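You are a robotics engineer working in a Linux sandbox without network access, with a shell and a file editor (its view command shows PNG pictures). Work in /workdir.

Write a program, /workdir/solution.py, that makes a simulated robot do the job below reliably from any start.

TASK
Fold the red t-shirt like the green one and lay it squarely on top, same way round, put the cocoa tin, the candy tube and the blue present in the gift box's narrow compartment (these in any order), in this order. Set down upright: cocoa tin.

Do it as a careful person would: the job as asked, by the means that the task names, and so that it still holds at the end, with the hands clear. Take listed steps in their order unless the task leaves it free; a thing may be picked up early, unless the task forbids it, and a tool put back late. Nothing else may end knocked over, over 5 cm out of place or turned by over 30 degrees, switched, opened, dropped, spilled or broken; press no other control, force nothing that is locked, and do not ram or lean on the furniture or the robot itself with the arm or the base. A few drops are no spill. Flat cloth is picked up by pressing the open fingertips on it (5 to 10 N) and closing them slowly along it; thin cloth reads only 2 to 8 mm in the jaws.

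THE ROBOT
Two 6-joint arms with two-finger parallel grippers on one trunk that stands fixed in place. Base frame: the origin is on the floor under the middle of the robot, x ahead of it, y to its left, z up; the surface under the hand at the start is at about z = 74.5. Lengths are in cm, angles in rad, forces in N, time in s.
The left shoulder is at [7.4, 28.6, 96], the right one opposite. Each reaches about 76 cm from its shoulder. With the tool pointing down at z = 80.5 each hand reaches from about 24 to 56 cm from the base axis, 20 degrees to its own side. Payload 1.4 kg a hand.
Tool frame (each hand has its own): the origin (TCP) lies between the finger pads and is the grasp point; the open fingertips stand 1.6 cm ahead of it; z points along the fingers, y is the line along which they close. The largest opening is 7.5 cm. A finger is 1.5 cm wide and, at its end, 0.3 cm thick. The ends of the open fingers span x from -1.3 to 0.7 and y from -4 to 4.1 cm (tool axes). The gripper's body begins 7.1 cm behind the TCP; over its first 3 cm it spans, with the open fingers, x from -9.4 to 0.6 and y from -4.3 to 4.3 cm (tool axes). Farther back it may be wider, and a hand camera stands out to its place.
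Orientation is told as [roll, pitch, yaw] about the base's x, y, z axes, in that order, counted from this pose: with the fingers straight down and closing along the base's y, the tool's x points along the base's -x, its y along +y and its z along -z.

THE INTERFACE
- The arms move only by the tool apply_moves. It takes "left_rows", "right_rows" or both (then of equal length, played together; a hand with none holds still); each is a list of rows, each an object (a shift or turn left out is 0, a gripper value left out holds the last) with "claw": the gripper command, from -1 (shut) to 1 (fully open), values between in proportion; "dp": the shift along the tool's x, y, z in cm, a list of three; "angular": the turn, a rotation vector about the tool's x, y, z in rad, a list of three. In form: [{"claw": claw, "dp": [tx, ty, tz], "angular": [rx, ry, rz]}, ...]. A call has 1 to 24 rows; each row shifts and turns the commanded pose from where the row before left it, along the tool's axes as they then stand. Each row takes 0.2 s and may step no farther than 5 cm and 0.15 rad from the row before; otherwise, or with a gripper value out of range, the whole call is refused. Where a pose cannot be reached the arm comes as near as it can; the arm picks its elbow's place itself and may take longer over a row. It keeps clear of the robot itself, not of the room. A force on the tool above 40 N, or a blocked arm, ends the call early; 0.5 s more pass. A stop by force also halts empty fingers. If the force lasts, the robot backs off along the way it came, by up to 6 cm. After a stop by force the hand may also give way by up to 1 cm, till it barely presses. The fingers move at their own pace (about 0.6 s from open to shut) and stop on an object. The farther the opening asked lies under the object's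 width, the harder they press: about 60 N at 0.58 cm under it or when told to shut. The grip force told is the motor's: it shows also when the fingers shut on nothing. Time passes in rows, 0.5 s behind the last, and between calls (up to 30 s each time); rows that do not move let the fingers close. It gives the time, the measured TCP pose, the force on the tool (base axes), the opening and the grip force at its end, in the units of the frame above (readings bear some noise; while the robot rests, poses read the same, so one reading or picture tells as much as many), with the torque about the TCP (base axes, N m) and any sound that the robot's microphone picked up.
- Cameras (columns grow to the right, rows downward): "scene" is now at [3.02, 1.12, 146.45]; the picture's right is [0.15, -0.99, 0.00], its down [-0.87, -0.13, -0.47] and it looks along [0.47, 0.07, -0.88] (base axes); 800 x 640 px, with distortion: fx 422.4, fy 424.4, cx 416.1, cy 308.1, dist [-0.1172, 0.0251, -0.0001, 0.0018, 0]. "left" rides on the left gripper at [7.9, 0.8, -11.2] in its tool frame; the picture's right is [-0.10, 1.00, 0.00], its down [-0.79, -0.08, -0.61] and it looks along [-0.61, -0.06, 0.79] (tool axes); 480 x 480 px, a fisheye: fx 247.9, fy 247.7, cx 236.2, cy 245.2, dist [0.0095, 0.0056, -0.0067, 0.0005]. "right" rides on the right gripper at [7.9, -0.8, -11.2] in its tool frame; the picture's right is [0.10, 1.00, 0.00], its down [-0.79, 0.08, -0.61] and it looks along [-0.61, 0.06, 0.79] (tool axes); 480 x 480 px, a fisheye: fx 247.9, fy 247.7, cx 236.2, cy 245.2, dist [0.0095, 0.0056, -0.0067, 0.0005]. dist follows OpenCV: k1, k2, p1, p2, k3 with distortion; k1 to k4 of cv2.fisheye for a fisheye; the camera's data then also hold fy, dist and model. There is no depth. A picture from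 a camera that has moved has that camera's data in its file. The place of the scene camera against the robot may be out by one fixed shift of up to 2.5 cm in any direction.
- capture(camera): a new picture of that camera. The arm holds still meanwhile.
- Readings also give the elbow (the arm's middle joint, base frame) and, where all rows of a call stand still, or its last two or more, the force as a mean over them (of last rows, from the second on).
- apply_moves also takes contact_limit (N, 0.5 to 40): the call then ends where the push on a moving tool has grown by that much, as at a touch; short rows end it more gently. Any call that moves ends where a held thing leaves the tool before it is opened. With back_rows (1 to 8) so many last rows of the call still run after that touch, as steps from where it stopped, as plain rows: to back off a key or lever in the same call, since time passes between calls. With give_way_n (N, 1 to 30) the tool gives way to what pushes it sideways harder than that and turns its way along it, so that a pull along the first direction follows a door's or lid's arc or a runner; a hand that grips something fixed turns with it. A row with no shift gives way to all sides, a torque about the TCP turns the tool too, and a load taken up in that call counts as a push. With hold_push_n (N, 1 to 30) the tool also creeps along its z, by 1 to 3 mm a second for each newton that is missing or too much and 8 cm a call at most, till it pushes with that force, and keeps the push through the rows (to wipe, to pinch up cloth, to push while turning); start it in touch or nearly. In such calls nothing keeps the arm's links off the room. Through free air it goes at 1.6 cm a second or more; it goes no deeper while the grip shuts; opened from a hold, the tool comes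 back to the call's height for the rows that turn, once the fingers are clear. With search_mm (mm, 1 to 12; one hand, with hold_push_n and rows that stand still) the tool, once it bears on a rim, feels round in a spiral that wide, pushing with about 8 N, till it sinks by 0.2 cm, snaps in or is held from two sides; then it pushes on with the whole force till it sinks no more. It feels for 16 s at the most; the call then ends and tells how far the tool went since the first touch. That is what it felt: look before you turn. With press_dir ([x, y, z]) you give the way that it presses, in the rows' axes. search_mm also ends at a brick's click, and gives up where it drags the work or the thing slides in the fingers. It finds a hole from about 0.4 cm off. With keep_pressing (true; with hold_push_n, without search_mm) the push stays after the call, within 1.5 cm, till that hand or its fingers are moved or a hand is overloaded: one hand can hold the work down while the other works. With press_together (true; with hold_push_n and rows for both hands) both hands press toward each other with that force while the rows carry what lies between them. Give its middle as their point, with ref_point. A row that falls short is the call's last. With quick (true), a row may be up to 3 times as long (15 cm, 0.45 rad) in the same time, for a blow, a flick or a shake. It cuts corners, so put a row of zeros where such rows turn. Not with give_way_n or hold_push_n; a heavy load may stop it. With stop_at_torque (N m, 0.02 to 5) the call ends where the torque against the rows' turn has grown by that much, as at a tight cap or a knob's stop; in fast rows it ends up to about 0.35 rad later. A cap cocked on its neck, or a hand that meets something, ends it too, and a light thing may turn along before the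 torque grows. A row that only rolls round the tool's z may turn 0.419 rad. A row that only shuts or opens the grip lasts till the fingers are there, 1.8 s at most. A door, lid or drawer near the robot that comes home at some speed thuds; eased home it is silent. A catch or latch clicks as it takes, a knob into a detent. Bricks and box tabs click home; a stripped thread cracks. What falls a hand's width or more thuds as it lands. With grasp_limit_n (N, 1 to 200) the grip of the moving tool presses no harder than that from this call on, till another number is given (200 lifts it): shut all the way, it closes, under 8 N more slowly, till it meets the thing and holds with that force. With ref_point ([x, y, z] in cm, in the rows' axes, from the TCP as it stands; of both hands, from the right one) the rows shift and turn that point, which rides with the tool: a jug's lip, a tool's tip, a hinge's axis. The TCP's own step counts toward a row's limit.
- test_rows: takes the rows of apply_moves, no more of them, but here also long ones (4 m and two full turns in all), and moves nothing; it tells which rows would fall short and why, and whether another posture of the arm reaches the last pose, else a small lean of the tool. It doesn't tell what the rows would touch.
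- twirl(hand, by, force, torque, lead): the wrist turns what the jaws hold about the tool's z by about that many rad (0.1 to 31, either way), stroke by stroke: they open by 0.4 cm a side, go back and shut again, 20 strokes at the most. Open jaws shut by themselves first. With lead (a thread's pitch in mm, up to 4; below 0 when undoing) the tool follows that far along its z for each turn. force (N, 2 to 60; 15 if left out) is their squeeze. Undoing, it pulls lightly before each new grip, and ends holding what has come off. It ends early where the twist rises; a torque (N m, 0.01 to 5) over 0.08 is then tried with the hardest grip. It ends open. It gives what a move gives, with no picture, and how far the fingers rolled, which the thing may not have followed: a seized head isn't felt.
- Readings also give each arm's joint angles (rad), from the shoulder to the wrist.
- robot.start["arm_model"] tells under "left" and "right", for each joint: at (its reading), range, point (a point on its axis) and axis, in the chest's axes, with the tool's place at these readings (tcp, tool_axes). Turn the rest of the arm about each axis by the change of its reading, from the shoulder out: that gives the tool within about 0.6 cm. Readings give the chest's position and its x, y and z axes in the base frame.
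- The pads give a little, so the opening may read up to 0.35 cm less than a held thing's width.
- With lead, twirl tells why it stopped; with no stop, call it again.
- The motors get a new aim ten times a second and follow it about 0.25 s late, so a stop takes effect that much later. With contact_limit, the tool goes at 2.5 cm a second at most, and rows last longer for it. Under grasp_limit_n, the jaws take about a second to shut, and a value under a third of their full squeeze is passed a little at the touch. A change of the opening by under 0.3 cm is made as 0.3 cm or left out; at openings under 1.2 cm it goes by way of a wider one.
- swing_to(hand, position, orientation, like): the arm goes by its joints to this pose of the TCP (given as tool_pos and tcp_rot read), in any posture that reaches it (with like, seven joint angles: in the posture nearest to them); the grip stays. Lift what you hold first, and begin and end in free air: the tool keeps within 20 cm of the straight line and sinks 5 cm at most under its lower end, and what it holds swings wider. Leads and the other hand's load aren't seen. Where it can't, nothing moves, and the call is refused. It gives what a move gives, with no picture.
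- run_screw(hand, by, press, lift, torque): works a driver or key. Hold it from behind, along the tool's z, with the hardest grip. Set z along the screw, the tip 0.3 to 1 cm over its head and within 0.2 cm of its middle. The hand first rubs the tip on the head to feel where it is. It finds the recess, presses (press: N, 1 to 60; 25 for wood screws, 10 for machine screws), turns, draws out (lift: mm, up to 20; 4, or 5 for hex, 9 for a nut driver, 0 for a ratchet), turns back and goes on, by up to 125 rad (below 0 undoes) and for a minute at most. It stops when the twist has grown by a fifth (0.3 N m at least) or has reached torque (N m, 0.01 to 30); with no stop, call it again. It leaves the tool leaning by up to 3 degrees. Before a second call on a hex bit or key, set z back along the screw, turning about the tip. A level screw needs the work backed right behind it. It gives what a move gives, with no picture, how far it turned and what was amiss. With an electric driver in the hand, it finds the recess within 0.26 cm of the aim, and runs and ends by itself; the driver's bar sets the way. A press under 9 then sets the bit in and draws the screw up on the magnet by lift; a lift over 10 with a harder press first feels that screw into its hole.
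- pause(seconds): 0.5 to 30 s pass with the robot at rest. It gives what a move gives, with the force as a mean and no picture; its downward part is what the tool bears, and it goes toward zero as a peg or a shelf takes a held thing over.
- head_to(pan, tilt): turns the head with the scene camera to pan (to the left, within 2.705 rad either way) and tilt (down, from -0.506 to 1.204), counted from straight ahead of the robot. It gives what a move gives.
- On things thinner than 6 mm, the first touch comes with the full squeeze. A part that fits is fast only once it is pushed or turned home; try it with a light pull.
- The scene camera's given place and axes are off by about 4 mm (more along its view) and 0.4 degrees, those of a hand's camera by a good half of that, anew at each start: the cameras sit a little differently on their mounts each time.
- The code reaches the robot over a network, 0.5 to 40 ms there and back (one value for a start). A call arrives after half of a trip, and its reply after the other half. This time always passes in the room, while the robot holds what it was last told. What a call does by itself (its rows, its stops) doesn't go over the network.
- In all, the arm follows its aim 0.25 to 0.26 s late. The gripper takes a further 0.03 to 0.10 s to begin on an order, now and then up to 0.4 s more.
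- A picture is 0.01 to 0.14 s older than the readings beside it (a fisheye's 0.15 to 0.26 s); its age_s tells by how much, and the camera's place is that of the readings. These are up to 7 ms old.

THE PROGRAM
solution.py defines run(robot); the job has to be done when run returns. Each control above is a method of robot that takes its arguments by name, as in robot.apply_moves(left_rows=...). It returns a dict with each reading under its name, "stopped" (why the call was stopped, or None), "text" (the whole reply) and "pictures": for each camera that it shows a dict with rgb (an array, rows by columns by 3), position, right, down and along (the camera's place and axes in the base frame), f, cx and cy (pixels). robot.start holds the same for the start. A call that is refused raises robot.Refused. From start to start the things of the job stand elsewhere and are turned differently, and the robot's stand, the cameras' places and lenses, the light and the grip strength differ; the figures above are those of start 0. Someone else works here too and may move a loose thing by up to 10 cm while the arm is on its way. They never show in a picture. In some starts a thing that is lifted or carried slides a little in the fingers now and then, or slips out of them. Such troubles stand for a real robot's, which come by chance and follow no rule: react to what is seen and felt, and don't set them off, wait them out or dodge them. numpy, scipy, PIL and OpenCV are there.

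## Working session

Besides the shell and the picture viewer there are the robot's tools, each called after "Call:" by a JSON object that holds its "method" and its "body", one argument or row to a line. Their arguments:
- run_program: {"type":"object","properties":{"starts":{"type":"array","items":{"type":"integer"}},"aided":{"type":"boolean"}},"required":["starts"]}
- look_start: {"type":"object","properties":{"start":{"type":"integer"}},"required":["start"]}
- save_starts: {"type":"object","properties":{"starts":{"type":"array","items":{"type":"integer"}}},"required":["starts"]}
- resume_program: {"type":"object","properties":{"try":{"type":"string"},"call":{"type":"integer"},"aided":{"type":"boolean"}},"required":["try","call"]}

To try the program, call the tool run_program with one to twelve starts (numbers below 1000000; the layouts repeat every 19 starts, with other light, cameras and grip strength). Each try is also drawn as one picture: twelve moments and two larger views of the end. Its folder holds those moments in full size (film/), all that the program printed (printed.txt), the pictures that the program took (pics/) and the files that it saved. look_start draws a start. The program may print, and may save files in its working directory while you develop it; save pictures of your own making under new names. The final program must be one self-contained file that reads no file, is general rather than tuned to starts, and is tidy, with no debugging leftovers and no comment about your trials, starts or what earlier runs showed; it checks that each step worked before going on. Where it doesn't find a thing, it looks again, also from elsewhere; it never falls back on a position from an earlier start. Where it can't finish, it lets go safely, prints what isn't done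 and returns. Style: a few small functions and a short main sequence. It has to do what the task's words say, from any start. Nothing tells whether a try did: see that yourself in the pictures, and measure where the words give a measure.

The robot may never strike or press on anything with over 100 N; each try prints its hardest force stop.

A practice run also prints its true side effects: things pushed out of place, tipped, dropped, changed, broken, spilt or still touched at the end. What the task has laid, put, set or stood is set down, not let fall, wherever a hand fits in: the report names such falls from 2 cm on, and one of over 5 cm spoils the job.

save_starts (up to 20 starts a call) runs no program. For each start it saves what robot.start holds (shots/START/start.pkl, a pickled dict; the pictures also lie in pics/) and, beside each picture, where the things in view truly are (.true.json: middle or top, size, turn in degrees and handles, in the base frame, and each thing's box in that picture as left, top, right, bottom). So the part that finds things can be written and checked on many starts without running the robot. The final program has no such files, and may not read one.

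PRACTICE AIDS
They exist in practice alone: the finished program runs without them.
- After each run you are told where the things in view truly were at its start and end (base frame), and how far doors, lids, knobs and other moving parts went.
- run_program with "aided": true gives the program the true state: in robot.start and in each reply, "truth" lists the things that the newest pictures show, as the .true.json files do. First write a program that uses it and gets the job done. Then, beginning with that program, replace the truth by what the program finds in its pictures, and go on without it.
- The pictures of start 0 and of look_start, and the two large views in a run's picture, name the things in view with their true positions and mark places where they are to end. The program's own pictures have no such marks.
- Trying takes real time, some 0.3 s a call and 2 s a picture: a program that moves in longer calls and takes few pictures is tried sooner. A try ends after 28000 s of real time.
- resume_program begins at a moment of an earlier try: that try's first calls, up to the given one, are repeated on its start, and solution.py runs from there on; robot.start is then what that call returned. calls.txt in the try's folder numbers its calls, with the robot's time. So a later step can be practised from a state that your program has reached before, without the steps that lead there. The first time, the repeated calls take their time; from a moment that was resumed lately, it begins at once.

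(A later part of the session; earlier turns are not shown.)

```bash
cd /workdir; cat p0_head.py p1_arm.py
```

```text
"""Folds the red t-shirt onto the green one and packs three gifts into the box's narrow compartment.

Lengths are in cm and angles in rad. A hand's pose is the point between its fingertips and its
angles (yaw, tilt, roll). A thing's frame has u along it, away from the robot, and v to its left.
"""
import cv2
import numpy as np
from scipy.optimize import least_squares
from scipy.spatial.transform import Rotation

rad = np.radians
UP = np.array([0., 0., 1.])
TABLE, BOX_FLOOR, PILE_TOP, RIM = 74.5, 74.9, 77., 77.5


class Trouble(Exception):
    """A step did not work."""


def unit(angle):
    return np.array([np.cos(angle), np.sin(angle)])


def heading(v):
    return np.arctan2(v[1], v[0])


def xyz(xy, z):
    return np.array([xy[0], xy[1], z], float)


def turned(vector):
    return Rotation.from_rotvec(vector).as_matrix()


def between(R, S):
    return Rotation.from_matrix(R.T @ S).as_rotvec()


class Frame:
    """A place and heading on the table."""

    def __init__(self, origin, yaw):
        self.o, self.yaw = np.array(origin[:2], float), yaw
        self.u, self.v = unit(yaw), unit(yaw + np.pi / 2)

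    def __call__(self, u, v, z=None):
        p = self.o + u * self.u + v * self.v
        return p if z is None else xyz(p, z)

    def local(self, points):
        return (np.asarray(points)[..., :2] - self.o) @ np.c_[self.u, self.v]

    def world(self, points):
        return self.o + points @ np.array([self.u, self.v])

    def shifted(self, by):
        return Frame(self.o + by, self.yaw)


# ---------------------------------------------------------------- the arms

BASE = {'left': np.array([6., 30.]), 'right': np.array([6., -30.])}
DOWN = np.diag([-1., 1., -1.])
TIP, HAND_GAP = 1.6, 3.
STIFFNESS = 100 * np.array([80., 80, 80, 10, 10, 10])
PARK = {'left': ((22, 50, 98), rad([50, 0, 0])), 'right': ((29, -31, 111), rad([0, 32, 0]))}
# An arm as balls: link (0 hand, 1 wrist, 2 forearm, 3 upper arm), place in that link, radius.
BALLS = np.array([
    [0, 0, 0, 0, .5], [0, -3.6, 0, -3.8, 1.2], [0, -1.5, 5.6, -9, .4], [0, -1.5, -5.6, -9, .4],
    [0, -9, 4.8, -9, .5], [0, -9, -4.8, -9, .5], [0, -9.6, 0, -9.6, .8], [0, -4.6, 0, -12.5, 2.6],
    [0, 9.7, 0, -12.5, 1.4], [0, 7, 0, -12, 1], [0, 4.5, 0, -12, 1], [0, 1.5, 0, -12, 1], [0, -4.6, 0, -16.2, 3.6],
    [1, -7.1, 0, 0, 3.5], [1, -3.5, 0, 0, 3.5], [1, 2.8, 0, 3, 1.5], [1, -.8, 0, -3.5, 4.3], [1, 0, 0, -6.6, 4.7],
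    [2, -.5, 0, -4, 4.3], [2, -1.5, 0, -10, 3.4], [2, -1.2, 0, -13.5, 3.3], [2, -1, 0, -17, 3.2], [2, -1.5, 0, -22.5, 6],
    [3, 1, 0, -7, 4.5], [3, .5, 0, -16, 4.5]])
PLATE_MIDDLE, PLATE_HALF = np.array([-5.1, 0, -9 - TIP]), np.array([4.6, 5.4, 1])
RADII = BALLS[:, 4]


def tool(angles):
    """The tool's axes: turned by yaw, the fingers tilted that way and rolled to its left."""
    return Rotation.from_euler('ZXY', [angles[0], angles[2], -angles[1]]).as_matrix() @ DOWN


def angles_of(R):
    yaw, roll, pitch = Rotation.from_matrix(R @ DOWN).as_euler('ZXY')
    return np.array([yaw, -pitch, roll])


def posture(side, p, R):
    """The joints' places and axes in this pose, and how far (rad) they stay from their ends."""
    wrist = p - 4.4 * R[:, 0] - (16.6 + TIP) * R[:, 2]
    out = xyz(unit(heading(wrist[:2] - BASE[side])), 0)
    across = np.array([-out[1], out[0], 0])
    lean = np.arctan2(R[:, 2] @ out, R[2, 2]) % (2 * np.pi)
    shoulder = xyz(BASE[side], 96) + 2 * out
    fourth = wrist - 7.4 * (np.sin(lean) * out + np.cos(lean) * UP)
    r, z = (fourth - shoulder) @ out, fourth[2] - 96
    c = (r * r + z * z - 26.4 ** 2 - 25.2 ** 2) / (2 * 26.4 * 25.2)
    bend = np.arccos(np.clip(c, -1, 1))
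    upper = np.arctan2(r, z) - np.arctan2(25.2 * np.sin(bend), 26.4 + 25.2 * np.cos(bend))
    elbow = shoulder + 26.4 * (np.sin(upper) * out + np.cos(upper) * UP)
    fifth = np.cos(lean) * out - np.sin(lean) * UP
    twist = np.arctan2(fifth @ R[:, 1], fifth @ R[:, 0])
    room = min(bend - .25 - max(c - 1, 0), 2.81 - bend, 1.536 - abs(lean - upper - bend - .24), 2.059 - abs(twist))
    return (np.array([shoulder - 2 * out, shoulder, elbow, fourth, wrist, wrist]),
            np.array([UP, across, across, across, fifth, R[:, 2]]), room)


def shape(side, p, R):
    """The middles of the arm's balls in this pose, and the joints' room."""
    places, axes, room = posture(side, p, R)
    origins, frames = [p - TIP * R[:, 2]], [R]
    for k in (4, 3, 2):
        z = places[k] - places[k - 1]
        z /= np.linalg.norm(z)
        origins.append(places[k])
        frames.append(np.c_[np.cross(axes[1], z), axes[1], z])
    link = BALLS[:, 0].astype(int)
    return np.array(origins)[link] + np.einsum('kij,kj->ki', np.array(frames)[link], BALLS[:, 1:4]), room


def beyond(offsets):
    """The signed distance from the corner in which all of a row's offsets are below zero."""
    return np.linalg.norm(np.maximum(offsets, 0), axis=1) + np.minimum(offsets.max(1), 0)


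def pushing(side, p, R, force):
    """The pose to command so that the soft arm, held at p and R, pushes with that force."""
    places, axes, _ = posture(side, p, R)
    levers = np.cross(axes, p - places)
    give = levers @ force / STIFFNESS
    return p + give @ levers, turned(give @ axes) @ R


class Arm:
    """One arm: p, R and gap are what it was told; at, axes, width and force are what it reads."""

    def __init__(self, side, reply):
        self.side = side
        self.read(reply)
        self.p, self.R, self.gap = self.at, self.axes, self.width

    def read(self, reply):
        self.axes = Rotation.from_euler('xyz', reply[self.side + '_tcp_rot']).as_matrix() @ DOWN
        self.at = np.array(reply[self.side + '_tool_pos']) + TIP * self.axes[:, 2]
        self.width, self.force = reply[self.side + '_width'], np.array(reply[self.side + '_force'])

    def row(self, p, R, gap):
        shift = self.R.T @ (p - TIP * R[:, 2] - self.p + TIP * self.R[:, 2])
        turn = between(self.R, R)
        self.p, self.R, self.gap = p, R, gap
        return {'dp': shift.tolist(), 'angular': turn.tolist(), 'claw': float(np.clip(gap / 3.75 - 1, -1, 1))}

    @property
    def angles(self):
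        return angles_of(self.R)

    def drop(self, gap):
        """How far the lowest corner of the fingertips lies below the point between them."""
        return max(1.3 * self.R[2, 0], -.7 * self.R[2, 0]) + (gap / 2 + .3) * abs(self.R[2, 1])


class Rig:
    """Both arms, moved within their reach and clear of each other, the table and the wall."""

    def __init__(self, robot):
        self.robot = robot
        self.L, self.R = self.arms = Arm('left', robot.start), Arm('right', robot.start)
        self.wall = -42.

    def read(self, reply):
        for arm in self.arms:
            arm.read(reply)
        return reply

    def lacks(self, poses, floor):
        """What (cm) the poses {arm: (point, axes)} lack of a safe distance from every limit."""
        every = [poses.get(arm, (arm.p, arm.R)) for arm in self.arms]
        shapes = [shape(arm.side, *pose) for arm, pose in zip(self.arms, every)]
        lack = []
        for arm, (balls, room), (other, _), (p, R) in zip(self.arms, shapes, shapes[::-1], every):
            x, y, z = balls.T
            platform = beyond(np.c_[x - 16, z - 86]) - RADII
            foot = beyond(np.c_[np.linalg.norm(balls[:, :2] - BASE[arm.side], axis=1), z - 99]) - RADII
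            plate = beyond(np.abs((other - p) @ R - PLATE_MIDDLE) - PLATE_HALF) - RADII
            lack.append(HAND_GAP - plate.min())
            if arm in poses:
                lack += [20 * (.12 - room), 1.2 - platform.min(), 8 - foot[:18].min(),
                         floor + 2 - (z - RADII)[2:].min(), self.wall - (y - RADII)[2:].min()]
        gaps = np.linalg.norm(shapes[0][0][:, None] - shapes[1][0], axis=-1) - RADII - RADII[:, None]
        return np.maximum(np.r_[lack, HAND_GAP - gaps.min(1)], 0)

    def orient(self, wishes, floor=TABLE, weights=(1, 1, 1), lean=0., inertia=0.):
        """The poses nearest to the wishes {arm: (point, angles)} that the arms can take together."""
        wish = np.concatenate([angles for _, angles in wishes.values()])
        weights = np.tile(weights, len(wishes))

        def poses(change):
            angles = (wish + lean + change).reshape(-1, 3)
            return {arm: (np.array(p, float), a) for (arm, (p, _)), a in zip(wishes.items(), angles)}

        def cost(change):
            lack = self.lacks({arm: (p, tool(angles)) for arm, (p, angles) in poses(change).items()}, floor)
            return np.r_[weights * (lean + change), 2 * lack, inertia * change]

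        return poses(least_squares(cost, np.zeros(len(wish)), x_scale=.15, ftol=1e-3, xtol=1e-3).x)

    def send(self, plan, **options):
        """Plays the rows {arm: [(point, axes, gap), ...]}."""
        for k in range(0, len(next(iter(plan.values()))), 24):
            rows = {arm.side + '_rows': [arm.row(*pose) for pose in poses[k:k + 24]] for arm, poses in plan.items()}
            reply = self.read(self.robot.apply_moves(**rows, **options))
            short = [f'{key}: {text}' for key, text in reply.items() if 'out of reach' in key]
            if reply['stopped'] or short:
                for arm in plan:
                    arm.p, arm.R = arm.at, arm.axes
                raise Trouble(reply['stopped'] or short[0])

    def move(self, ways, step=3., rows=1, **options):
        """Straight moves through {arm: [(point, axes, gap), ...]}; what is None or left out stays."""
        plan = {arm: [(arm.p, arm.R, arm.gap)] for arm in ways}
        for goals in zip(*ways.values()):
            legs = {}
            for arm, goal in zip(ways, goals):
                p, R, gap = plan[arm][-1]
                q, S, wide = (old if new is None else new for old, new in zip((p, R, gap), goal + (None, None)))
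                legs[arm] = p, q - p, R, between(R, S), gap, wide - gap
            n = int(np.ceil(max(max(np.linalg.norm(leg[1]) / step, np.linalg.norm(leg[3]) / .13, rows,
                                    (np.linalg.norm(leg[1]) + TIP * np.linalg.norm(leg[3])) / 4.9)
                                for leg in legs.values())))
            for arm, (p, shift, R, turn, gap, widen) in legs.items():
                plan[arm] += [(p + shift * t, R @ turned(turn * t), gap + widen * t) for t in np.arange(1, n + 1) / n]
        self.send({arm: poses[1:] for arm, poses in plan.items()}, **options)

    def travel(self, *stops, step=4.4, floor=TABLE, weights=(1, 1, 1), gap=None):
        """Moves through stops {arm: (point, angles)}, leaning the hands on the way as they need."""
        poses = {arm: (arm.p, arm.angles) for arm in stops[0]}
        ways = {arm: [] for arm in poses}
        for stop in stops:
            start, goal, lean = poses, self.orient(stop, floor, weights), 0.
            n = int(np.ceil(max(max(np.linalg.norm(goal[arm][0] - start[arm][0]) / step,
                                    np.linalg.norm(goal[arm][1] - start[arm][1]) / .125, 1) for arm in ways)))
            for t in np.arange(1, n + 1) / n:
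                wishes = {arm: tuple(a + (b - a) * t for a, b in zip(start[arm], goal[arm])) for arm in ways}
                poses = self.orient(wishes, floor, weights, lean, 1.5 * (t < 1))
                lean = np.concatenate([poses[arm][1] - wishes[arm][1] for arm in ways])
                for arm, (p, angles) in poses.items():
                    ways[arm].append((p, tool(angles), gap))
        self.move(ways, step=step * 1.01)

    def shift(self, shifts, step=1.5, floor=TABLE - 5, gap=None):
        """Shifts the commands by {arm: vector}, leaning the hands no more than they must."""
        self.travel({arm: (arm.p + by, arm.angles) for arm, by in shifts.items()}, step=step, floor=floor, weights=(3, 3, 3), gap=gap)

    def settle(self, goals, tries=2):
        """Shifts the commands until the readings are at the goals {arm: point}."""
        for _ in range(tries):
            off = {arm: .8 * np.clip(goal - arm.at, -2, 2) for arm, goal in goals.items()}
            if max(np.linalg.norm(o) for o in off.values()) < .25:
                break
            self.shift(off, step=.8)

    def jaws(self, arms, gap, **options):
        self.move({arm: [(None, None, gap)] for arm in arms}, rows=2, **options)

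    def park(self, *arms):
        """Lifts the hands and takes them out of the scene camera's view."""
        arms = [arm for arm in arms or self.arms if np.linalg.norm(arm.p - PARK[arm.side][0]) > 3]
        if arms:
            self.travel({arm: (xyz(arm.p, max(arm.p[2], 88)), arm.angles) for arm in arms}, {arm: PARK[arm.side] for arm in arms})
```

```bash
cd /workdir; cat p2_see.py
```

```text
# ---------------------------------------------------------------- seeing

def mirrored(half):
    half = np.array(half, float)
    return np.vstack([half, half[::-1] * [1, -1]])


SHIRT = mirrored([(0, 16.65), (26.2, 16.65), (25, 20.5), (34, 26), (41.1, 14.3), (44.1, 6.8), (45.1, 5.4), (43.6, 2.4)])
PILE = mirrored([(-11.5, 3), (-10.7, 8.1), (1, 8.7), (8.5, 8.9), (9.6, 6), (10.5, 4.9), (9.3, 2.2)])
BOX = mirrored([(-18, 12.5), (18, 12.5)])


def opened(mask, size=3):
    return cv2.morphologyEx(mask.astype(np.uint8), cv2.MORPH_OPEN, np.ones((size, size))) > 0


def grown(mask, size):
    return cv2.dilate(mask.astype(np.uint8), np.ones((size, size))) > 0


def largest(mask):
    n, labels, stats, _ = cv2.connectedComponentsWithStats(opened(mask).astype(np.uint8))
    return labels == 1 + stats[1:, 4].argmax() if n > 1 else labels > 0


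def hit(eye, rays, z):
    """Where the rays meet the level z."""
    return eye[:2] + rays[:, :2] * ((z - eye[2]) / np.minimum(rays[:, 2], -1e-3))[:, None]


def outside(points, polygon):
    """The signed distance of points from a polygon."""
    edges = np.roll(polygon, -1, 0) - polygon
    d = points[:, None] - polygon
    off = d - np.clip((d * edges).sum(-1) / ((edges * edges).sum(-1) + 1e-9), 0, 1)[..., None] * edges
    crossing = ((d[..., 1] < 0) != (d[..., 1] < edges[:, 1])) & (d[..., 0] < d[..., 1] * edges[:, 0] / (edges[:, 1] + 1e-9))
    return np.linalg.norm(off, axis=-1).min(1) * np.where(crossing.sum(1) % 2, -1, 1)


def thinned(rows, count=150):
    return rows[::max(1, len(rows) // count)]


def robust_fit(misses, first, spreads, scales=(2, .8, .3)):
    """The values near 'first' (by their spreads) that make most misses small, and the share that is."""
    x = first = np.array(first, float)
    for scale in scales:
        def cost(x):
            m = misses(x)
            return np.r_[np.sign(m) * np.sqrt(np.log1p((m / scale) ** 2) * 60 / len(m)), (x - first) / spreads]
        x = least_squares(cost, x, x_scale=spreads, ftol=1e-4).x
    return x, np.mean(np.abs(misses(x)) < .6)


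class View:
    """A picture, its camera, and where it shows which colours."""

    def __init__(self, picture, shift=0.):
        self.eye = np.array(picture['position'], float) + shift
        self.axes = np.array([picture['right'], picture['down'], picture['along']], float).T
        self.K = np.array([[picture['f'], 0, picture['cx']], [0, picture['fy'], picture['cy']], [0, 0, 1.]])
        self.dist = np.array(picture['dist'], float)
        self.lens = cv2.fisheye if picture['model'] == 'fisheye' else cv2
        r, g, b = np.log(cv2.GaussianBlur(np.array(picture['rgb'], np.float32), (0, 0), .7) + 6).transpose(2, 0, 1)
        self.rg, self.gb, self.light = r - g, g - b, np.exp(r)
        self.red = (self.rg - self.gb > .28) & (self.rg > .75)
        self.green = (self.rg < .2) & (self.gb - self.rg > .5)
        self.wood = (self.rg + self.gb > 1.02) & (self.rg > .35) & (self.light > 50) & ~self.red
        self.pale = (self.rg + self.gb < 1.02) & (self.light > 75) & ~self.green
        self.cocoa = (self.gb > 1.25) | (self.rg > .86) & (self.gb > .7)
        self.blue = (self.rg + self.gb < .35) & (self.rg < .17)
        self.candy = (self.gb < .6) & (self.rg > .2) & (self.light > 70)
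        self.free = np.pad(np.ones(np.subtract(r.shape, 6), bool), 3)

    def hide_hand(self, arm):
        """Leaves out the hand that carries this camera, and the lens's dark corners."""
        tips = self.pixels([arm.at + arm.axes @ [0, s * (arm.width / 2 + .8), .6] for s in (-1, 1)])
        rows, cols = np.indices(self.free.shape)
        below = rows - tips[:, 1].min() + 4
        flare = np.minimum(below, 110)
        self.free &= (below < 0) | (cols < tips[0, 0] - flare) | (cols > tips[1, 0] + flare)
        self.free &= np.hypot(cols - self.K[0, 2], rows - self.K[1, 2]) < 255
        return self

    def rays(self, pixels):
        if not len(pixels):
            return np.zeros((0, 3))
        xy = self.lens.undistortPoints(np.array(pixels, float).reshape(-1, 1, 2), self.K, self.dist)[:, 0]
        return np.c_[xy, np.ones(len(xy))] @ self.axes.T

    def pixels(self, points):
        local = (np.reshape(points, (-1, 1, 3)) - self.eye) @ self.axes
        return self.lens.projectPoints(local, np.zeros(3), np.zeros(3), self.K, self.dist)[0][:, 0]

    def border(self, mask, beside=None):
        """The rays to the outer border of a mask; with 'beside', only where that colour adjoins."""
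        contours = cv2.findContours(mask.astype(np.uint8), cv2.RETR_EXTERNAL, cv2.CHAIN_APPROX_NONE)[0]
        px = np.vstack([np.zeros((0, 2), int)] + [c[:, 0] for c in contours if len(c) > 40])
        valid = self.free if beside is None else self.free & grown(opened(beside), 5)
        px = px[valid[px[:, 1], px[:, 0]]]
        inward = np.dstack(np.gradient(cv2.GaussianBlur(mask.astype(np.float32), (0, 0), 1.5))[::-1])[px[:, 1], px[:, 0]]
        return self.rays(px - .5 * inward / (np.linalg.norm(inward, axis=1, keepdims=True) + 1e-6))

    def outline(self, mask, z, beside=None):
        return hit(self.eye, self.border(mask, beside), z)


def place(points, polygon, guess=None):
    """The frame in which the polygon fits these points best, and the share of them that it fits."""
    if len(points) < 40:
        return None, 0.
    points = thinned(points)
    middle = polygon.mean(0)
    guesses = [guess] if guess else [Frame(points.mean(0) - Frame((0, 0), a)(*middle), a) for a in rad([-25, 0, 25])]

    def frame(x):
        return Frame(x[:2] - Frame((0, 0), x[2])(*middle), x[2])

    fits = [robust_fit(lambda x: outside(frame(x).local(points), polygon), [*g(*middle), g.yaw], [8, 8, .4]) for g in guesses]
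    x, share = max(fits, key=lambda fit: fit[1])
    return frame(x), share


class Eyes:
    """The cameras. The scene camera's place is corrected by what the pictures show."""

    def __init__(self, rig):
        self.rig, self.shift = rig, np.zeros(3)

    def picture(self, camera):
        self.rig.read(self.rig.robot.pause(seconds=.5))
        return self.rig.robot.capture(camera=camera)['pictures'][camera]

    def scene(self):
        return View(self.picture('scene'), self.shift)

    def hand(self, arm):
        return View(self.picture(arm.side)).hide_hand(arm)

    def level(self, view, outlines):
        """Corrects the scene camera's height so that outlines (rays, frame, polygon, z) have their true size."""
        def misses(x):
            return np.concatenate([
                outside(Frame(frame.o + x[3 * i + 1:3 * i + 3], frame.yaw + x[3 * i + 3]).local(
                    hit(view.eye + x[0] * UP, thinned(rays), z)), polygon)
                for i, (rays, frame, polygon, z) in enumerate(outlines)])
        x, _ = robust_fit(misses, np.zeros(1 + 3 * len(outlines)), [3] + [5, 5, .2] * len(outlines), (.8, .3))
        self.shift[2] += x[0]
        view.eye[2] += x[0]

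    def offset(self, arm, polygon, z, doubt=1.5, colour='red'):
        """How far that colour's outline lies from this polygon, seen from the hand and at its fingertips."""
        view = self.hand(arm)
        rays = view.border(opened(getattr(view, colour)), view.wood)
        points = hit(view.eye, rays, z)
        rays = thinned(rays[(np.linalg.norm(points - arm.at[:2], axis=1) < 22) & (np.abs(outside(points, polygon)) < 2 + 2 * doubt)])
        if len(rays) < 30:
            return None
        weights = np.minimum(1, 2 * (rays[:, 2] / np.linalg.norm(rays, axis=1)) ** 2)

        def misses(x):
            turn = turned(x[3:])
            eye = arm.at + x[:3] + turn @ (view.eye - arm.at)
            return weights * outside(hit(eye, rays @ turn.T, z), polygon)

        x, share = robust_fit(misses, np.zeros(6), [doubt, doubt, .5, .05, .05, .04 * doubt])
        say('offset', arm.side, (-x[:3]).round(1), np.degrees(x[3:]).round(), round(share, 2), len(rays))
        return -x[:2] if share > .5 else None


def table_edge(view):
    """The y at which the table ends on the right, just before the wall."""
    ys = np.arange(-60, -36, .25)
    px = view.pixels([(x, y, TABLE) for y in ys for x in range(40, 76, 2)]).astype(int)
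    px = np.clip(px, 0, np.array(view.rg.shape[::-1]) - 1)
    warmth = np.median((view.rg + view.gb)[px[:, 1], px[:, 0]].reshape(len(ys), -1), 1)
    return ys[np.argmax(warmth > warmth.max() - .27)]


def find_box(view, guess=None):
    pile = largest(view.green | view.red & grown(largest(view.green), 1))
    inside = largest((view.pale | view.green) & grown(pile, 161))
    rays = view.border(inside, view.wood | view.green)
    return place(hit(view.eye, rays, RIM), BOX, guess) + (rays,)
```

```bash
cd /workdir; cat p3_cloth.py p4_items.py dev.py main1.py
```

```text
# ---------------------------------------------------------------- the shirt

CLOTH = TABLE + .3
HEM_GRIP = 14.8


def survey(rig, eyes):
    rig.park()
    rig.robot.head_to(pan=.15, tilt=1.05)
    view = eyes.scene()
    red = view.border(largest(view.red), view.wood)
    shirt, _ = place(hit(view.eye, red, CLOTH), SHIRT)
    box, _, rim = find_box(view)
    eyes.level(view, [(red, shirt, SHIRT, CLOTH), (rim, box, BOX, RIM)])
    shirt, a = place(hit(view.eye, red, CLOTH), SHIRT, shirt)
    box, b, _ = find_box(view, box)
    pile, c = place(view.outline(largest(view.green), PILE_TOP - .5), PILE, box.shifted(-4.9 * box.u))
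    rig.wall = table_edge(view) - 1
    say('survey', rig.wall, fr(shirt), fr(box), fr(pile), np.round([a, b, c], 2), eyes.shift.round(1))
    return shirt, box, pile


def pinch(rig, spots, gap, z=CLOTH, force=7):
    """Presses the open fingertips on the spots {arm: xy}, shuts them and lifts a little."""
    above = {arm: xyz(spot, z + 1.2 + arm.drop(gap)) for arm, spot in spots.items()}
    rig.shift({arm: above[arm] - arm.at for arm in spots}, gap=gap)
    rig.settle(above)
    free = {arm: (arm.p + 2 * UP, arm.angles) for arm in spots}
    press = {arm: pushing(arm.side, xyz(arm.p, z), arm.R, -force * UP) for arm in spots}
    rig.travel({arm: (xyz(arm.p, z - .3), arm.angles) for arm in spots},
               {arm: (p, angles_of(R)) for arm, (p, R) in press.items()}, step=.7, floor=TABLE - 5, weights=(4, 4, 4))
    log(rig, 'down', spots); say('   off', [(arm.at[:2] - spot).round(1) for arm, spot in spots.items()])
    rig.jaws(spots, 0.)
    log(rig, 'shut', spots)
    rig.travel(free, step=1.5, floor=TABLE - 5, weights=(3, 3, 3))
    say('   widths', [arm.width for arm in spots])


def half_fold(rig, eyes, shirt, box, bite=2.2):
    L, R = rig.arms
    across = {L: HEM_GRIP, R: -HEM_GRIP}
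    gap = bite + 1.2

    def hands(frame, u, height, roll=0.):
        return {arm: (frame(u, v, TABLE + height), [frame.yaw + np.pi / 2, 0, rad(roll)]) for arm, v in across.items()}

    rig.travel({L: hands(shirt, 2, 14)[L], R: ((27, -12, 97), rad([40, 20, 0]))}, gap=gap)
    rig.travel(hands(shirt, 1.5, 12), hands(shirt, bite - gap / 2, 4.5, -3), weights=(1, .5, 2))
    offsets = {arm: eyes.offset(arm, shirt.world(SHIRT), CLOTH, 2) for arm in across}
    shift = np.mean(list(offsets.values()), 0)
    eyes.shift[:2] += shift
    shirt, box = shirt.shifted(shift), box.shifted(shift)
    say('shirt', fr(shirt))
    pinch(rig, {arm: shirt(bite - gap / 2, v) + offsets[arm] - shift for arm, v in across.items()}, gap)
    if min(L.width, R.width) < .07:
        raise Trouble('missed the hem')
    near = max(30, shirt.world(SHIRT)[:, 0].min() - 1)
    clear = max(box(u, 12.5)[1] for u in (-12, 0)) + 28.5
    upper = Frame((near - 21.3, np.clip(shirt(28, 0)[1], clear, max(clear, 28))), 0.)
    say('aim', fr(upper))
    rig.travel(hands(shirt, 1, 6), hands(upper, 17, 14), hands(upper, 15.8, 25), hands(upper, 22, 21), hands(upper, 32, 14), step=2.5)
    offsets = {arm: eyes.offset(arm, upper.world(SHIRT), CLOTH, 3) for arm in across}
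    left, right = (upper(34, v) + offsets[arm] for arm, v in across.items())
    yaw = heading(left - right) - np.pi / 2
    upper = Frame((left + right) / 2 - 34 * unit(yaw), yaw)
    say('upper', fr(upper))
    end = hands(upper, 39.2, 1.6, 10)
    rig.travel(hands(upper, 35.5, 12), hands(upper, 38.2, 6.5), end, step=1.5)
    rig.settle({arm: p for arm, (p, _) in end.items()})
    log(rig, 'there')
    rig.jaws(across, 3.)
    rig.shift({arm: xyz(1.5 * upper.u, TABLE + .4 + arm.drop(3.) - arm.at[2]) for arm in across}, step=.8)
    rig.shift({arm: xyz(2.5 * upper.u, 0) for arm in across}, step=1.)
    log(rig, 'wiped')
    rig.park()
    return upper, shift


def find_upper(eyes, guess, z=CLOTH):
    """The frame of the shirt's upper half, by the sleeves that lie flat, and the outline of all of it."""
    view = eyes.scene()
    cloth = largest(view.red)
    points = view.outline(cloth, CLOTH, view.wood)
    upper = guess
    for reach in (5, 1.5):
        local = upper.local(points)
        upper, share = place(points[(np.abs(local[:, 1]) > 18.5) & (np.abs(outside(local, SHIRT)) < reach)], SHIRT, upper)
    outline = view.outline(cloth, z)
    say('found upper', fr(upper), round(share, 2))
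    tell(eyes.rig, upper)
    return upper, outline


def side_fold(rig, eyes, upper, outline, bite=2.4):
    L = rig.L
    gap = bite + 1.2
    cuff = Frame(upper(30.5, -23.85), upper.yaw - rad(30))
    spot = cuff(0, bite - gap / 2)

    def hand(u, v, height, yaw, roll):
        return {L: (upper(u, v, TABLE + height), [upper.yaw + rad(yaw), 0, rad(roll)])}

    rig.travel({L: (xyz(spot, 88), [cuff.yaw, 0, 0])}, {L: (xyz(spot, TABLE + 4.5), [cuff.yaw, 0, rad(3)])}, gap=gap, weights=(1, .5, 2))
    pinch(rig, {L: spot + eyes.offset(L, thinned(outline), CLOTH)}, gap)
    if L.width < .07:
        raise Trouble('missed the sleeve')
    rig.travel(hand(31, -21, 6, -15, 10), hand(31.5, -16, 11, 0, 5), hand(32, -8.5, 13.5, 0, 0), hand(32, -.5, 10, 5, -15), hand(32, 4, 3, 15, -35), step=2)
    rig.settle({L: upper(32, 4, TABLE + 3)})
    log(rig, 'there', [L])
    rig.jaws([L], 2.5)
    rig.shift({L: xyz(upper.v * 3, .3)})
    rig.park()


def lay(rig, eyes, upper, outline, pile):
    L, R = rig.arms
    u, v = upper.local(outline).T
    near = np.median(u[(u < u.min() + 2.5) & (np.abs(v) < 6)])
    side = (v < -4) & (u > near + 2) & (u < 39)
    edge = np.poly1d(np.polyfit(u[side], v[side], 1))
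    say('near %.1f edge v %.1f..%.1f' % (near, edge(near), edge(42)))
    along = {L: 38.2, R: near + 1.9}
    lean = {L: rad([-3, 0, -35]), R: rad([10, 23, 5])}

    def at_edge(arm, v, z, angles):
        return {arm: (upper(along[arm], edge(along[arm]) + v, z), angles + [upper.yaw, 0, 0])}

    def lifted(v, z):
        return at_edge(L, v, z, lean[L]) | at_edge(R, v, z, lean[R])

    def over(v, height, slope=0.):
        """The hands over the pile, where the cloth runs up to them leaning left by the slope."""
        return {arm: (pile(u - (near + 44.4) / 2, v + extra * np.sin(rad(slope)), PILE_TOP + height + extra * np.cos(rad(slope))),
                      lean[arm] + [pile.yaw, 0, -rad(slope) / 4 * (arm is R)])
                for arm, u in along.items() for extra in [(-8.3 - edge(u)) * .7]}

    for arm, angles in ((L, rad([0, 0, 6])), (R, rad([10, 20, 8]))):
        if arm is R:
            rig.travel({R: ((28, -8, 92), rad([10, 20, 0]))}, gap=6.)
        rig.travel(at_edge(arm, -3 * (arm is R), 86, angles), at_edge(arm, .3, TABLE + 6, angles), weights=(1.2, .7, 4), gap=6.)
        spot = upper(along[arm], edge(along[arm]) + .3) + eyes.offset(arm, thinned(outline), TABLE + 1.5)
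        pinch(rig, {arm: spot}, 6., TABLE + .5)
        if arm.width < .07:
            raise Trouble('missed the edge')
        if arm is L:
            rig.travel({L: (xyz(L.p, TABLE + 3), lean[L] + [upper.yaw, 0, 0])})
    free = dict(floor=RIM, weights=(1, 1, .5))
    rig.travel(lifted(1, 90), lifted(-6, 106), over(2, 33), step=2.5, weights=(1, 1, .5))
    rig.robot.pause(seconds=1)
    rig.travel(over(1, 31), over(-6, 24), over(-10, 19), over(-9, 16.5), step=1.5, **free)
    log(rig, 'hinge'); snap(rig, 'right')
    end = over(5.5, 3, 90)
    rig.travel(over(-3, 14.5, 30), over(2, 10.5, 55), over(5, 6, 75), end, step=1.5, floor=RIM)
    rig.settle({arm: p for arm, (p, _) in end.items()})
    log(rig, 'laid'); snap(rig, 'left', 'right'); rig.read(rig.robot.pause(seconds=.5)); tell(rig, pile, 'LAID')
    rig.jaws(along, 6.)
    rig.shift({arm: xyz(pile.v, 6) for arm in along})
    rig.park()


# ---------------------------------------------------------------- the gifts

COMPARTMENT = 13.25
STACK_TOP = 82.3
FINGER = np.array([[.7, .3, 0], [-1.3, .3, 0], [.6, .9, -3], [-4, .9, -3], [.6, 1.8, -7], [-8, 1.8, -7]])


class Gift:
    """A gift's looks, size and slot in the box, and how it was last seen."""

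    def __init__(self, name, colour, width, height, sides, grip, slot):
        self.name, self.colour, self.width, self.height, self.grip, self.slot = name, colour, width, height, grip, slot
        self.round = sides > 4
        self.radius = width / 2 / (1 if self.round else np.sqrt(.5))
        ring = self.radius * unit((np.arange(sides) + .5) * 2 * np.pi / sides).T
        self.points = np.array([xyz(p, z) for p in ring for z in (-height / 2, height / 2)])
        self.middle, self.yaw, self.lying = None, 0., False

    def corners(self, middle, yaw, lying):
        return middle + Rotation.from_euler('yz', [lying * np.pi / 2, yaw]).apply(self.points)

    def block(self):
        """The gift as an obstacle: frame, half sizes, rounding and top."""
        if self.lying or not self.round:
            half = (self.height if self.lying else self.width) / 2, self.width / 2
            return Frame(self.middle, self.yaw), half, 0, self.middle[2] + self.width / 2
        return Frame(self.middle, 0), (0, 0), self.radius, self.middle[2] + self.height / 2


def make_gifts():
    return [Gift('cocoa tin', 'cocoa', 4.6, 6., 20, 4., 0.), Gift('candy tube', 'candy', 3.6, 7.5, 20, 5.3, 7.2),
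            Gift('blue present', 'blue', 4.2, 3.6, 4, 2.4, -7.4)]


def fit_gift(view, gift, pixels, lying, z_doubt):
    """The share of the pixels' hull that the gift's outline fits, and the gift's middle and yaw for that."""
    hull = cv2.convexHull(pixels.astype(np.float32))[:, 0]
    rays = view.rays(hull)
    look = view.rays([pixels.mean(0)])
    z = TABLE + (gift.width if lying else gift.height) / 2
    first = xyz(hit(view.eye, look, z)[0], z)
    axes = Rotation.align_vectors([first - view.eye], [UP])[0].as_matrix()
    ways = unit(np.arange(24) * np.pi / 12)

    def reaches(rays):
        local = rays @ axes
        return (local[:, :2] / local[:, 2:] @ ways).max(0) * np.linalg.norm(first - view.eye)

    seen = reaches(rays) + .5 * np.linalg.norm(first - view.eye) / view.K[0, 0]

    def misses(x):
        return 2 * (reaches(gift.corners(x[:3], x[3], lying) - view.eye) - seen)

    yaws = rad([0, 45, 90, 135]) if lying else [0] if gift.round else rad([-30, 0, 30])
    fits = [robust_fit(misses, [*first, yaw], [5, 5, z_doubt, 3], (1.5, .4))[0] for yaw in yaws]
    x = min(fits, key=lambda x: np.abs(misses(x)).mean())
    return np.abs(misses(x)).mean() / 2, x[:3], x[3]


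def find_gift(view, gift, box, z_doubt=.05):
    """Looks for the gift in the picture and notes how it stands. Tells whether it is there."""
    mask = opened(getattr(view, gift.colour)) & view.free
    if gift.colour == 'candy':
        packed = np.zeros(mask.shape, np.uint8)
        rim = [box(u, v, z) for u in np.linspace(-18.4, 18.4, 9) for v in np.linspace(-12.9, 12.9, 7) for z in (TABLE, RIM + .3)]
        cv2.fillConvexPoly(packed, cv2.convexHull(view.pixels(rim).astype(np.int32)), 1)
        mask &= packed == 0
    n, labels = cv2.connectedComponents(grown(mask, 1 if gift.round else 9 if view.lens is cv2 else 21).astype(np.uint8))
    fits = []
    for k in range(1, n):
        pixels = np.argwhere(mask & (labels == k))[:, ::-1]
        if len(pixels) > 60:
            spot = hit(view.eye, view.rays([pixels.mean(0)]), TABLE + 3)[0]
            area = len(pixels) * (np.linalg.norm(xyz(spot, TABLE + 3) - view.eye) / view.K[0, 0]) ** 2
            if 15 < spot[0] < 80 and -58 < spot[1] < 15 and 4 < area < 70:
                fits += [fit_gift(view, gift, pixels, lying, z_doubt) + (lying,) for lying in {False, gift.round}]
    fits.sort(key=lambda fit: fit[0] + .08 * fit[3])
    say('find', gift.name, *['%.2f %s %d %d;' % (a, b.round(1), np.degrees(c), d) for a, b, c, d in fits[:3]])
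    if not fits or fits[0][0] > .45:
        return False
    _, gift.middle, gift.yaw, gift.lying = fits[0]
    return True


def box_blocks(box):
    """The box's walls and the shirts in it as obstacles."""
    walls = [(17.8, 0, .3, 12.5), (8.8, 0, .3, 12.5), (-17.8, 0, .3, 12.5), (0, 12.3, 18, .3), (0, -12.3, 18, .3)]
    return ([(Frame(box(u, v), box.yaw), half, 0, RIM) for u, v, *half in walls]
            + [(Frame(box(-4.9, 0), box.yaw), (11.5, 10), 0, STACK_TOP)])


def distance(points, radii, blocks):
    """The least distance of balls from the blocks."""
    return min((beyond(np.c_[beyond(np.abs(frame.local(points)) - half) - rounding, points[:, 2] - top]) - radii).min()
               for frame, half, rounding, top in blocks)


def clearance(rig, p, angles, gap, blocks):
    """How clear of everything (cm) the right hand is in this pose."""
    R = tool(angles)
    fingers = np.vstack([FINGER + [0, gap / 2, 0], (FINGER + [0, gap / 2, 0]) * [1, -1, 1]])
    points = np.vstack([p + fingers @ R.T, shape('right', p, R)[0][2:]])
    clear = distance(points, np.r_[np.full(len(fingers), -.5), RADII[2:]], blocks)
    return min(clear, 2 - 2 * rig.lacks({rig.R: (p, R)}, TABLE - .5).max())


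def grasp_point(gift, middle, angles):
    """Where the fingertips are when they hold the gift."""
    return middle + (gift.grip - gift.height / 2) * UP + tool(angles) @ [.3, 0, TIP - .4]


def plan_gift(rig, gift, others, box):
    """The hand's angles for taking the gift and for setting it down just as it stood, and their merit."""
    blocks = box_blocks(box) + [other.block() for other in others]
    slot = box(COMPARTMENT, gift.slot, BOX_FLOOR + gift.height / 2)
    outward = heading(gift.middle[:2] - BASE['right'])

    def merit(middle, angles, gap, backs):
        p = grasp_point(gift, middle, angles)
        return min(clearance(rig, p - back * tool(angles)[:, 2], angles, gap, blocks) for back in backs)

    yaws = outward + rad(np.arange(-100, 101, 10)) if gift.round else (gift.yaw - outward) % (np.pi / 2) + outward + rad([-180, -90, 0, 90])
    plans = []
    for tilt in rad(np.arange(0, 46, 5)):
        put = max((merit(slot, [box.yaw + yaw, tilt, 0], gift.width + 1.6, (0, 5)) - abs(yaw) * (.5 if gift.round else 1.2), box.yaw + yaw)
                  for yaw in rad(np.arange(-10, 41, 10)))
        if put[0] > -1.5:
            take = max((merit(gift.middle, [yaw, tilt, 0], 7.5, (0, 4, 8)) - .3 * abs(yaw - outward), yaw) for yaw in yaws)
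            plans.append((min(take[0], put[0]) - .5 * tilt, [take[1], tilt, 0], [put[1], tilt, 0]))
            if plans[-1][0] > 1.5:
                break
    return max(plans, default=(-9, None, None))


def carry_height(rig, gift, stops, blocks):
    """The least height by which the stops (point, angles) must rise for hand and gift to pass over everything."""
    poses = [(p + (q - p) * t, a + (b - a) * t) for (p, a), (q, b) in zip(stops, stops[1:]) for t in np.linspace(0, 1, 9)]
    for rise in np.arange(4, 13):
        for p, angles in poses:
            R = tool(angles)
            foot = p + (rise - gift.grip) * UP - R @ [.3, 0, TIP - .4]
            points = np.vstack([foot + gift.points[::2] * [1, 1, 0], shape('right', p + rise * UP, R)[0]])
            if distance(points, np.r_[np.zeros(len(gift.points) // 2), RADII], blocks) < 1.6:
                break
        else:
            break
    return rise


def pack(rig, eyes, gift, others, box):
    R = rig.R
    for _ in range(3):
        merit, take, put = plan_gift(rig, gift, others, box)
        say('plan', gift.name, round(merit, 1), np.degrees(take).round(), np.degrees(put).round())
        before = grasp_point(gift, gift.middle, take) - 8 * tool(take)[:, 2]
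        high = max(before[2], 90)
        rig.travel({R: (xyz(R.p, max(R.p[2], high)), R.angles)}, {R: (xyz(before, high), take)}, {R: (before, take)}, gap=7.5)
        known = gift.middle
        if not find_gift(eyes.hand(R), gift, box, .7):
            raise Trouble('lost sight of the ' + gift.name)
        if np.linalg.norm(gift.middle - known) < 2.5:
            break
    take, put = np.array(take), np.array(put)
    if not gift.round:
        take[0] += (gift.yaw - take[0] + np.pi / 4) % (np.pi / 2) - np.pi / 4
    p = grasp_point(gift, gift.middle, take)
    sag = R.p - R.at
    rig.travel({R: (p + sag - 4.5 * tool(take)[:, 2], take)}, step=2, weights=(3, 3, 3))
    rig.settle({R: p - 4.5 * tool(take)[:, 2]}, 1)
    rig.shift({R: p - R.at})
    rig.settle({R: p}, 1)
    rig.jaws([R], 0., grasp_limit_n=20)
    log(rig, 'grip', [R]); say('   want', p.round(1))
    if abs(R.width - gift.width) > .6:
        raise Trouble('missed the ' + gift.name)
    blocks = box_blocks(box) + [other.block() for other in others]
    q = grasp_point(gift, box(COMPARTMENT, gift.slot, BOX_FLOOR + gift.height / 2), put)
    q[2] = R.at[2] + BOX_FLOOR - TABLE
    beside = grasp_point(gift, box(COMPARTMENT + 1, min(-16, box.local(p)[1]), BOX_FLOOR + gift.height / 2), put)
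    stops = [(R.p, take), (beside, (take + 2 * put) / 3), (q, put)]
    rise = carry_height(rig, gift, stops, blocks)
    rig.travel(*({R: (p + (rise + .5) * UP, angles)} for p, angles in stops), step=2.5, weights=(1, 3, 3))
    log(rig, 'carried %d' % rise, [R])
    offset = eyes.offset(R, box.world(BOX), RIM, 1., 'pale')
    if offset is not None:
        q[:2] += offset
    rig.shift({R: q + 3.6 * UP - R.at})
    rig.settle({R: q + 3.6 * UP})
    rig.shift({R: q - .5 * UP - R.at}, step=.8)
    log(rig, 'set', [R]); say('   want', q.round(1))
    rig.move({R: [(None, None, gift.width + 1.8)]}, rows=3)
    rig.shift({R: -5 * R.R[:, 2] + 2 * UP}, step=2)
    gift.middle, gift.yaw = box(COMPARTMENT, gift.slot, BOX_FLOOR + gift.height / 2), put[0]


def pack_all(rig, eyes, box):
    gifts = make_gifts()
    view = eyes.scene()
    loose = [gift for gift in gifts if find_gift(view, gift, box)]
    while loose:
        gift = max(loose, key=lambda gift: plan_gift(rig, gift, [g for g in gifts if g is not gift], box)[0])
        pack(rig, eyes, gift, [g for g in gifts if g is not gift], box)
        loose.remove(gift)
    rig.park()

def say(*a):
    with open('log.txt', 'a') as f:
        print(*a, file=f)

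_read = Rig.read
def _r(self, reply):
    self.last = reply
    return _read(self, reply)
Rig.read = _r

def log(rig, name, arms=None):
    say('%-7s t=%.0f' % (name, rig.last['t']), ' | '.join('%s %s d%s a%s F%s w %.2f' % (
        a.side[0], a.at.round(1), (a.p - a.at).round(1), np.degrees(angles_of(a.axes)).round(), a.force.round(0), a.width) for a in arms or rig.arms))

def truth(r, name):
    return next((t for t in r.get('truth', []) if t['name'].startswith(name)), None)

def shirt_frame(r):
    c = np.array(truth(r, 'red')['own_corners'])[:, :2]
    return Frame((c[0] + c[1]) / 2, heading(c[1] - c[0]) - np.pi / 2)

def true_frame(r, name):
    b = truth(r, name)
    return Frame(b['centre'], rad(b['yaw'] + 90))

def fr(F):
    return '(%.1f %.1f %.0f°)' % (*F.o, np.degrees(F.yaw))

def snap(rig, *cams):
    rig.robot.pause(seconds=.5)
    for c in cams:
        r = rig.robot.capture(camera=c)
    return r

def tell(rig, F, name=''):
    t = truth(rig.last, 'red') or truth(rig.robot.pause(seconds=.5), 'red')
    if t:
        say('TRUE', name, 'corners', F.local(np.array(t['corners'])).round(1).tolist(), 'own', F.local(np.array(t['own_corners'])).round(1).tolist(), 'neck', F.local(np.array(t['neck'])).round(1), 'top', t['top_z'])


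def run(robot):
    rig = Rig(robot)
    eyes = Eyes(rig)
    G = true_frame(robot.start, 'folded green')
    say('true', fr(shirt_frame(robot.start)), fr(true_frame(robot.start, 'flat gift')), fr(G))
    try:
        shirt, box, pile = survey(rig, eyes)
        upper, shift = half_fold(rig, eyes, shirt, box)
        pile = pile.shifted(shift); say('pile', fr(pile))
        upper, outline = find_upper(eyes, upper)
        side_fold(rig, eyes, upper, outline)
        upper, outline = find_upper(eyes, upper, TABLE + 1.5)
        lay(rig, eyes, upper, outline, pile)
        eyes.scene(); rig.read(robot.pause(seconds=.5))
        tell(rig, G, 'END')
    except Trouble as e:
        log(rig, 'TROUBLE'); say(e); snap(rig, 'scene', 'left', 'right')
```

```bash
cd /workdir; cat fake.py t3.py tl.py fin.py build.sh; ls runs runs/017* | head -60
```

```text
# dry run of solution.py against an ideal robot with truth in place of vision; reports the worst lack of clearance
import sys,pickle,json,glob,os,numpy as np
exec(open('/workdir/solution.py').read())
class Fake:
    class Refused(Exception): pass
    def __init__(s,n):
        s.start=pickle.load(open(f'/workdir/shots/{n}/start.pkl','rb'))
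        s.start['truth']=json.load(open(f'/workdir/shots/{n}/pics/000_scene.true.json'))['things']
        s.r=dict(s.start); s.rig=Rig(s); s.worst=[]
    def apply_moves(s,**k):
        n=max(len(k.get(x+'_rows',[])) for x in ('left','right')); w=(0,)
        for i in range(n):
          for side in ('left','right'):
            for row in k.get(side+'_rows',[])[i:i+1]:
                R=Rotation.from_euler('xyz',s.r[side+'_tcp_rot']).as_matrix()@DOWN
                assert np.linalg.norm(row['dp'])<=5 and np.linalg.norm(row['angular'])<=.15,row
                s.r[side+'_tool_pos']=np.array(s.r[side+'_tool_pos'])+R@row['dp']
                s.r[side+'_tcp_rot']=Rotation.from_matrix(R@turned(row['angular'])@DOWN).as_euler('xyz')
                s.r[side+'_width']=max((row['claw']+1)*3.75,.3)
          s.rig.read(s.r); l=s.rig.lacks({a:(a.at,a.axes) for a in s.rig.arms},70)
          if l.max()>w[0]: w=(round(l.max(),1),(['plate','reach','plat','foot','floor','wall']*2+['arms']*30)[l.argmax()]+'LR '[min(l.argmax()//6,2)],'row',i,s.rig.L.at.round(),s.rig.R.at.round())
        if w[0]>1.1:
            f=sys._getframe()
            while f.f_code.co_name in ('apply_moves','send','move','travel','settle','jaws'): f=f.f_back
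            s.worst.append(f'{f.f_code.co_name}:{f.f_lineno} '+' '.join(map(str,w)))
        s.r['t']+=.5+.2*n
        return dict(s.r)
    def capture(s,camera): return dict(s.start)
    def __getattr__(s,n): return lambda **k: dict(s.r)
def survey(rig,eyes):
    rig.park(); r=rig.robot.start
    return shirt_frame(r),true_frame(r,'flat gift'),true_frame(r,'folded green')
Eyes.offset=lambda *a,**k: np.zeros(2)
def find_upper(eyes,g,z=0):
    P=np.array([(21.5,-9.4),(44,-9.4),(44,16),(21.5,16)]); t=np.linspace(0,1,40)[:,None]
    return g,g.world(np.vstack([a+(b-a)*t for a,b in zip(P,np.roll(P,-1,0))]))
os.chdir('/tmp')
for n in sys.argv[1:]:
    f=Fake(int(n)); run(f); print(n,'t=%.0f'%f.r['t'],*f.worst,sep='\n   ',flush=True)
from tl import *
import glob,pickle,sys,time
exec(open('solution.py').read())
say=print
for d in sorted(glob.glob('runs/01[67]_*'))[4:]:
    n=int(d.split('start')[1])%19; T={t['name']:t for t in json.load(open(f'shots/{n}/pics/000_scene.true.json'))['things']}
    v=View(load(sorted(glob.glob(d+'/pics/*scene.png'))[1])); B=Frame(T['flat gift box']['centre'],rad(T['flat gift box']['yaw']+90))
    rays=thinned(find_box(v)[2]); v.eye+=robust_fit(lambda x:outside(B.local(hit(v.eye+x,rays,RIM)),BOX),[0,0,-1],[2,2,2])[0]
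    t=time.time()
    for g in make_gifts():
        if find_gift(v,g,B): print('     err',(g.middle-T[g.name]['centre']).round(1),T[g.name]['yaw'])
    print(d,table_edge(v),time.time()-t)
import numpy as np, cv2, json
def load(path):
    d=json.load(open(path.replace('.png','.json')))
    d={k:(np.array(v) if isinstance(v,list) else v) for k,v in d.items()}
    d['rgb']=cv2.imread(path)[:,:,::-1].copy()
    return d
def project(c,P):
    P=np.asarray(P,float); d=P-c['position']
    x,y,z=d@c['right'],d@c['down'],d@c['along']
    k=c['dist']
    if c['model']=='fisheye':
        r=np.hypot(x,y)+1e-9; t=np.arctan2(r,z); t2=t*t
        s=t*(1+t2*(k[0]+t2*(k[1]+t2*(k[2]+t2*k[3]))))/r
        u,v=x*s,y*s
    else:
        x,y=x/z,y/z; r2=x*x+y*y; s=1+r2*(k[0]+r2*(k[1]+r2*k[4]))
        u=x*s+2*k[2]*x*y+k[3]*(r2+2*x*x); v=y*s+k[2]*(r2+2*y*y)+2*k[3]*x*y
    return np.stack([u*c['f']+c['cx'],v*c['fy']+c['cy']],-1)
def ortho(c,z=74.7,xr=(10,90),yr=(-55,75),s=8,grid=True):
    X,Y=np.meshgrid(np.arange(xr[1],xr[0],-1/s),np.arange(yr[1],yr[0],-1/s),indexing='ij')
    uv=project(c,np.stack([X,Y,X*0+z],-1)).astype(np.float32)
    im=cv2.remap(c['rgb'],uv[...,0],uv[...,1],cv2.INTER_CUBIC)[:,:,::-1].copy()
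    if grid:
        for x in range(int(np.ceil(xr[0]/10)*10),int(xr[1]),10):
            cv2.putText(im,str(x),(0,int((xr[1]-x)*s)),0,0.4,(255,255,255),1)
            for y in range(int(np.ceil(yr[0]/10)*10),int(yr[1]),10):
                cv2.drawMarker(im,(int((yr[1]-y)*s),int((xr[1]-x)*s)),(255,255,255),cv2.MARKER_CROSS,5)
        for y in range(int(np.ceil(yr[0]/10)*10),int(yr[1]),10):
            cv2.putText(im,str(y),(int((yr[1]-y)*s),10),0,0.4,(255,255,255),1)
    return im
# fin.py out cols scale z files : scene pictures seen from above round the true green shirt (camera calibrated on the box), with its true outline
import sys,re,pickle,json
from tl import *
exec(open('p0_head.py').read()); exec(open('p2_see.py').read())
out,cols,s,z=sys.argv[1],int(sys.argv[2]),float(sys.argv[3]),float(sys.argv[4]); ims=[]; cal={}
for f in sys.argv[5:]:
    d=f.split('/pics')[0]; n=int(d.split('start')[1])%19
    T={t['name']:t for t in json.load(open(f'shots/{n}/pics/000_scene.true.json'))['things']}
    G,B=(Frame(T[k]['centre'],rad(T[k]['yaw']+90)) for k in ('folded green t-shirt','flat gift box'))
    if d not in cal:
        import glob
        v=View(load(sorted(glob.glob(d+'/pics/*scene.png'))[1])); _,_,rays=find_box(v); rays=thinned(rays)
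        cal[d]=robust_fit(lambda x:outside(B.local(hit(v.eye+x,rays,RIM)),BOX),[0,0,-1],[2,2,2])[0]
    c=load(f); c['position']=c['position']+cal[d]
    U,V=np.meshgrid(np.arange(17,-16,-1/s),np.arange(15,-15,-1/s),indexing='ij')
    P=G.world(np.stack([U,V],-1)); uv=project(c,np.dstack([P,U*0+z])).astype(np.float32)
    im=cv2.remap(c['rgb'],uv[...,0],uv[...,1],cv2.INTER_CUBIC)[:,:,::-1]; im=np.ascontiguousarray(np.clip(255*(im/255.)**.7*1.1,0,255).astype('uint8'))
    cv2.rectangle(im,(int((15-9.45)*s),int((17-11.45)*s)),(int((15+9.45)*s),int((17+11.45)*s)),(255,255,0),1)
    cv2.putText(im,d[5:8]+'_'+d[14:]+'/'+f.split('/')[-1][:3],(3,12),0,0.45,(255,255,255),1); ims.append(im)
rows=[np.hstack(ims[i:i+cols]) for i in range(0,len(ims),cols)]; w=max(r.shape[1] for r in rows)
cv2.imwrite(out,np.vstack([np.pad(r,((0,0),(0,w-r.shape[1]),(0,0))) for r in rows]))
#!/bin/sh
cd /workdir; cat p0_head.py p1_arm.py p2_see.py p3_cloth.py p4_items.py dev.py ${1:-main1.py} > solution.py
runs:
002_start0
003_start0
004_start0
005_start0
005_start1
005_start3
006_start0
006_start1
006_start3
007_start0
008_start0
009_start0
009_start1
009_start2
010_start0
010_start2
011_start0
012_start0
012_start2
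012_start3
013_start0
014_start0
014_start12
014_start23
014_start4
014_start9
015_start0
015_start12
015_start4
015_start9
016_start0
016_start1
016_start3
016_start4
017_start0
017_start1
017_start12
017_start3
017_start4
017_start7

runs/017_start0:
calls.txt
film
film.png
log.txt
pics
printed.txt
solution.py

runs/017_start1:
calls.txt
film
film.png
log.txt
pics
printed.txt
solution.py
```

```bash
cd /workdir; ./build.sh; nproc; (for g in "0 1 2 3 4" "5 6 7 8 9" "10 11 12 13 14" "15 16 17 18"; do OMP_NUM_THREADS=1 timeout 550 python3 fake.py $g > /tmp/fake_${g%% *}.txt 2>&1 & done; wait); cat /tmp/fake_0.txt /tmp/fake_5.txt /tmp/fake_10.txt /tmp/fake_15.txt | cut -c1-130
```

```text
2
0
   t=83
1
   t=84
2
   t=83
3
   t=85
4
   t=83
5
   t=83
6
   t=83
7
   t=84
8
   t=83
9
   t=84
10
   t=82
11
   t=83
12
   t=85
13
   t=83
14
   t=83
15
   t=83
16
   t=117
17
   t=84
18
   t=83
```

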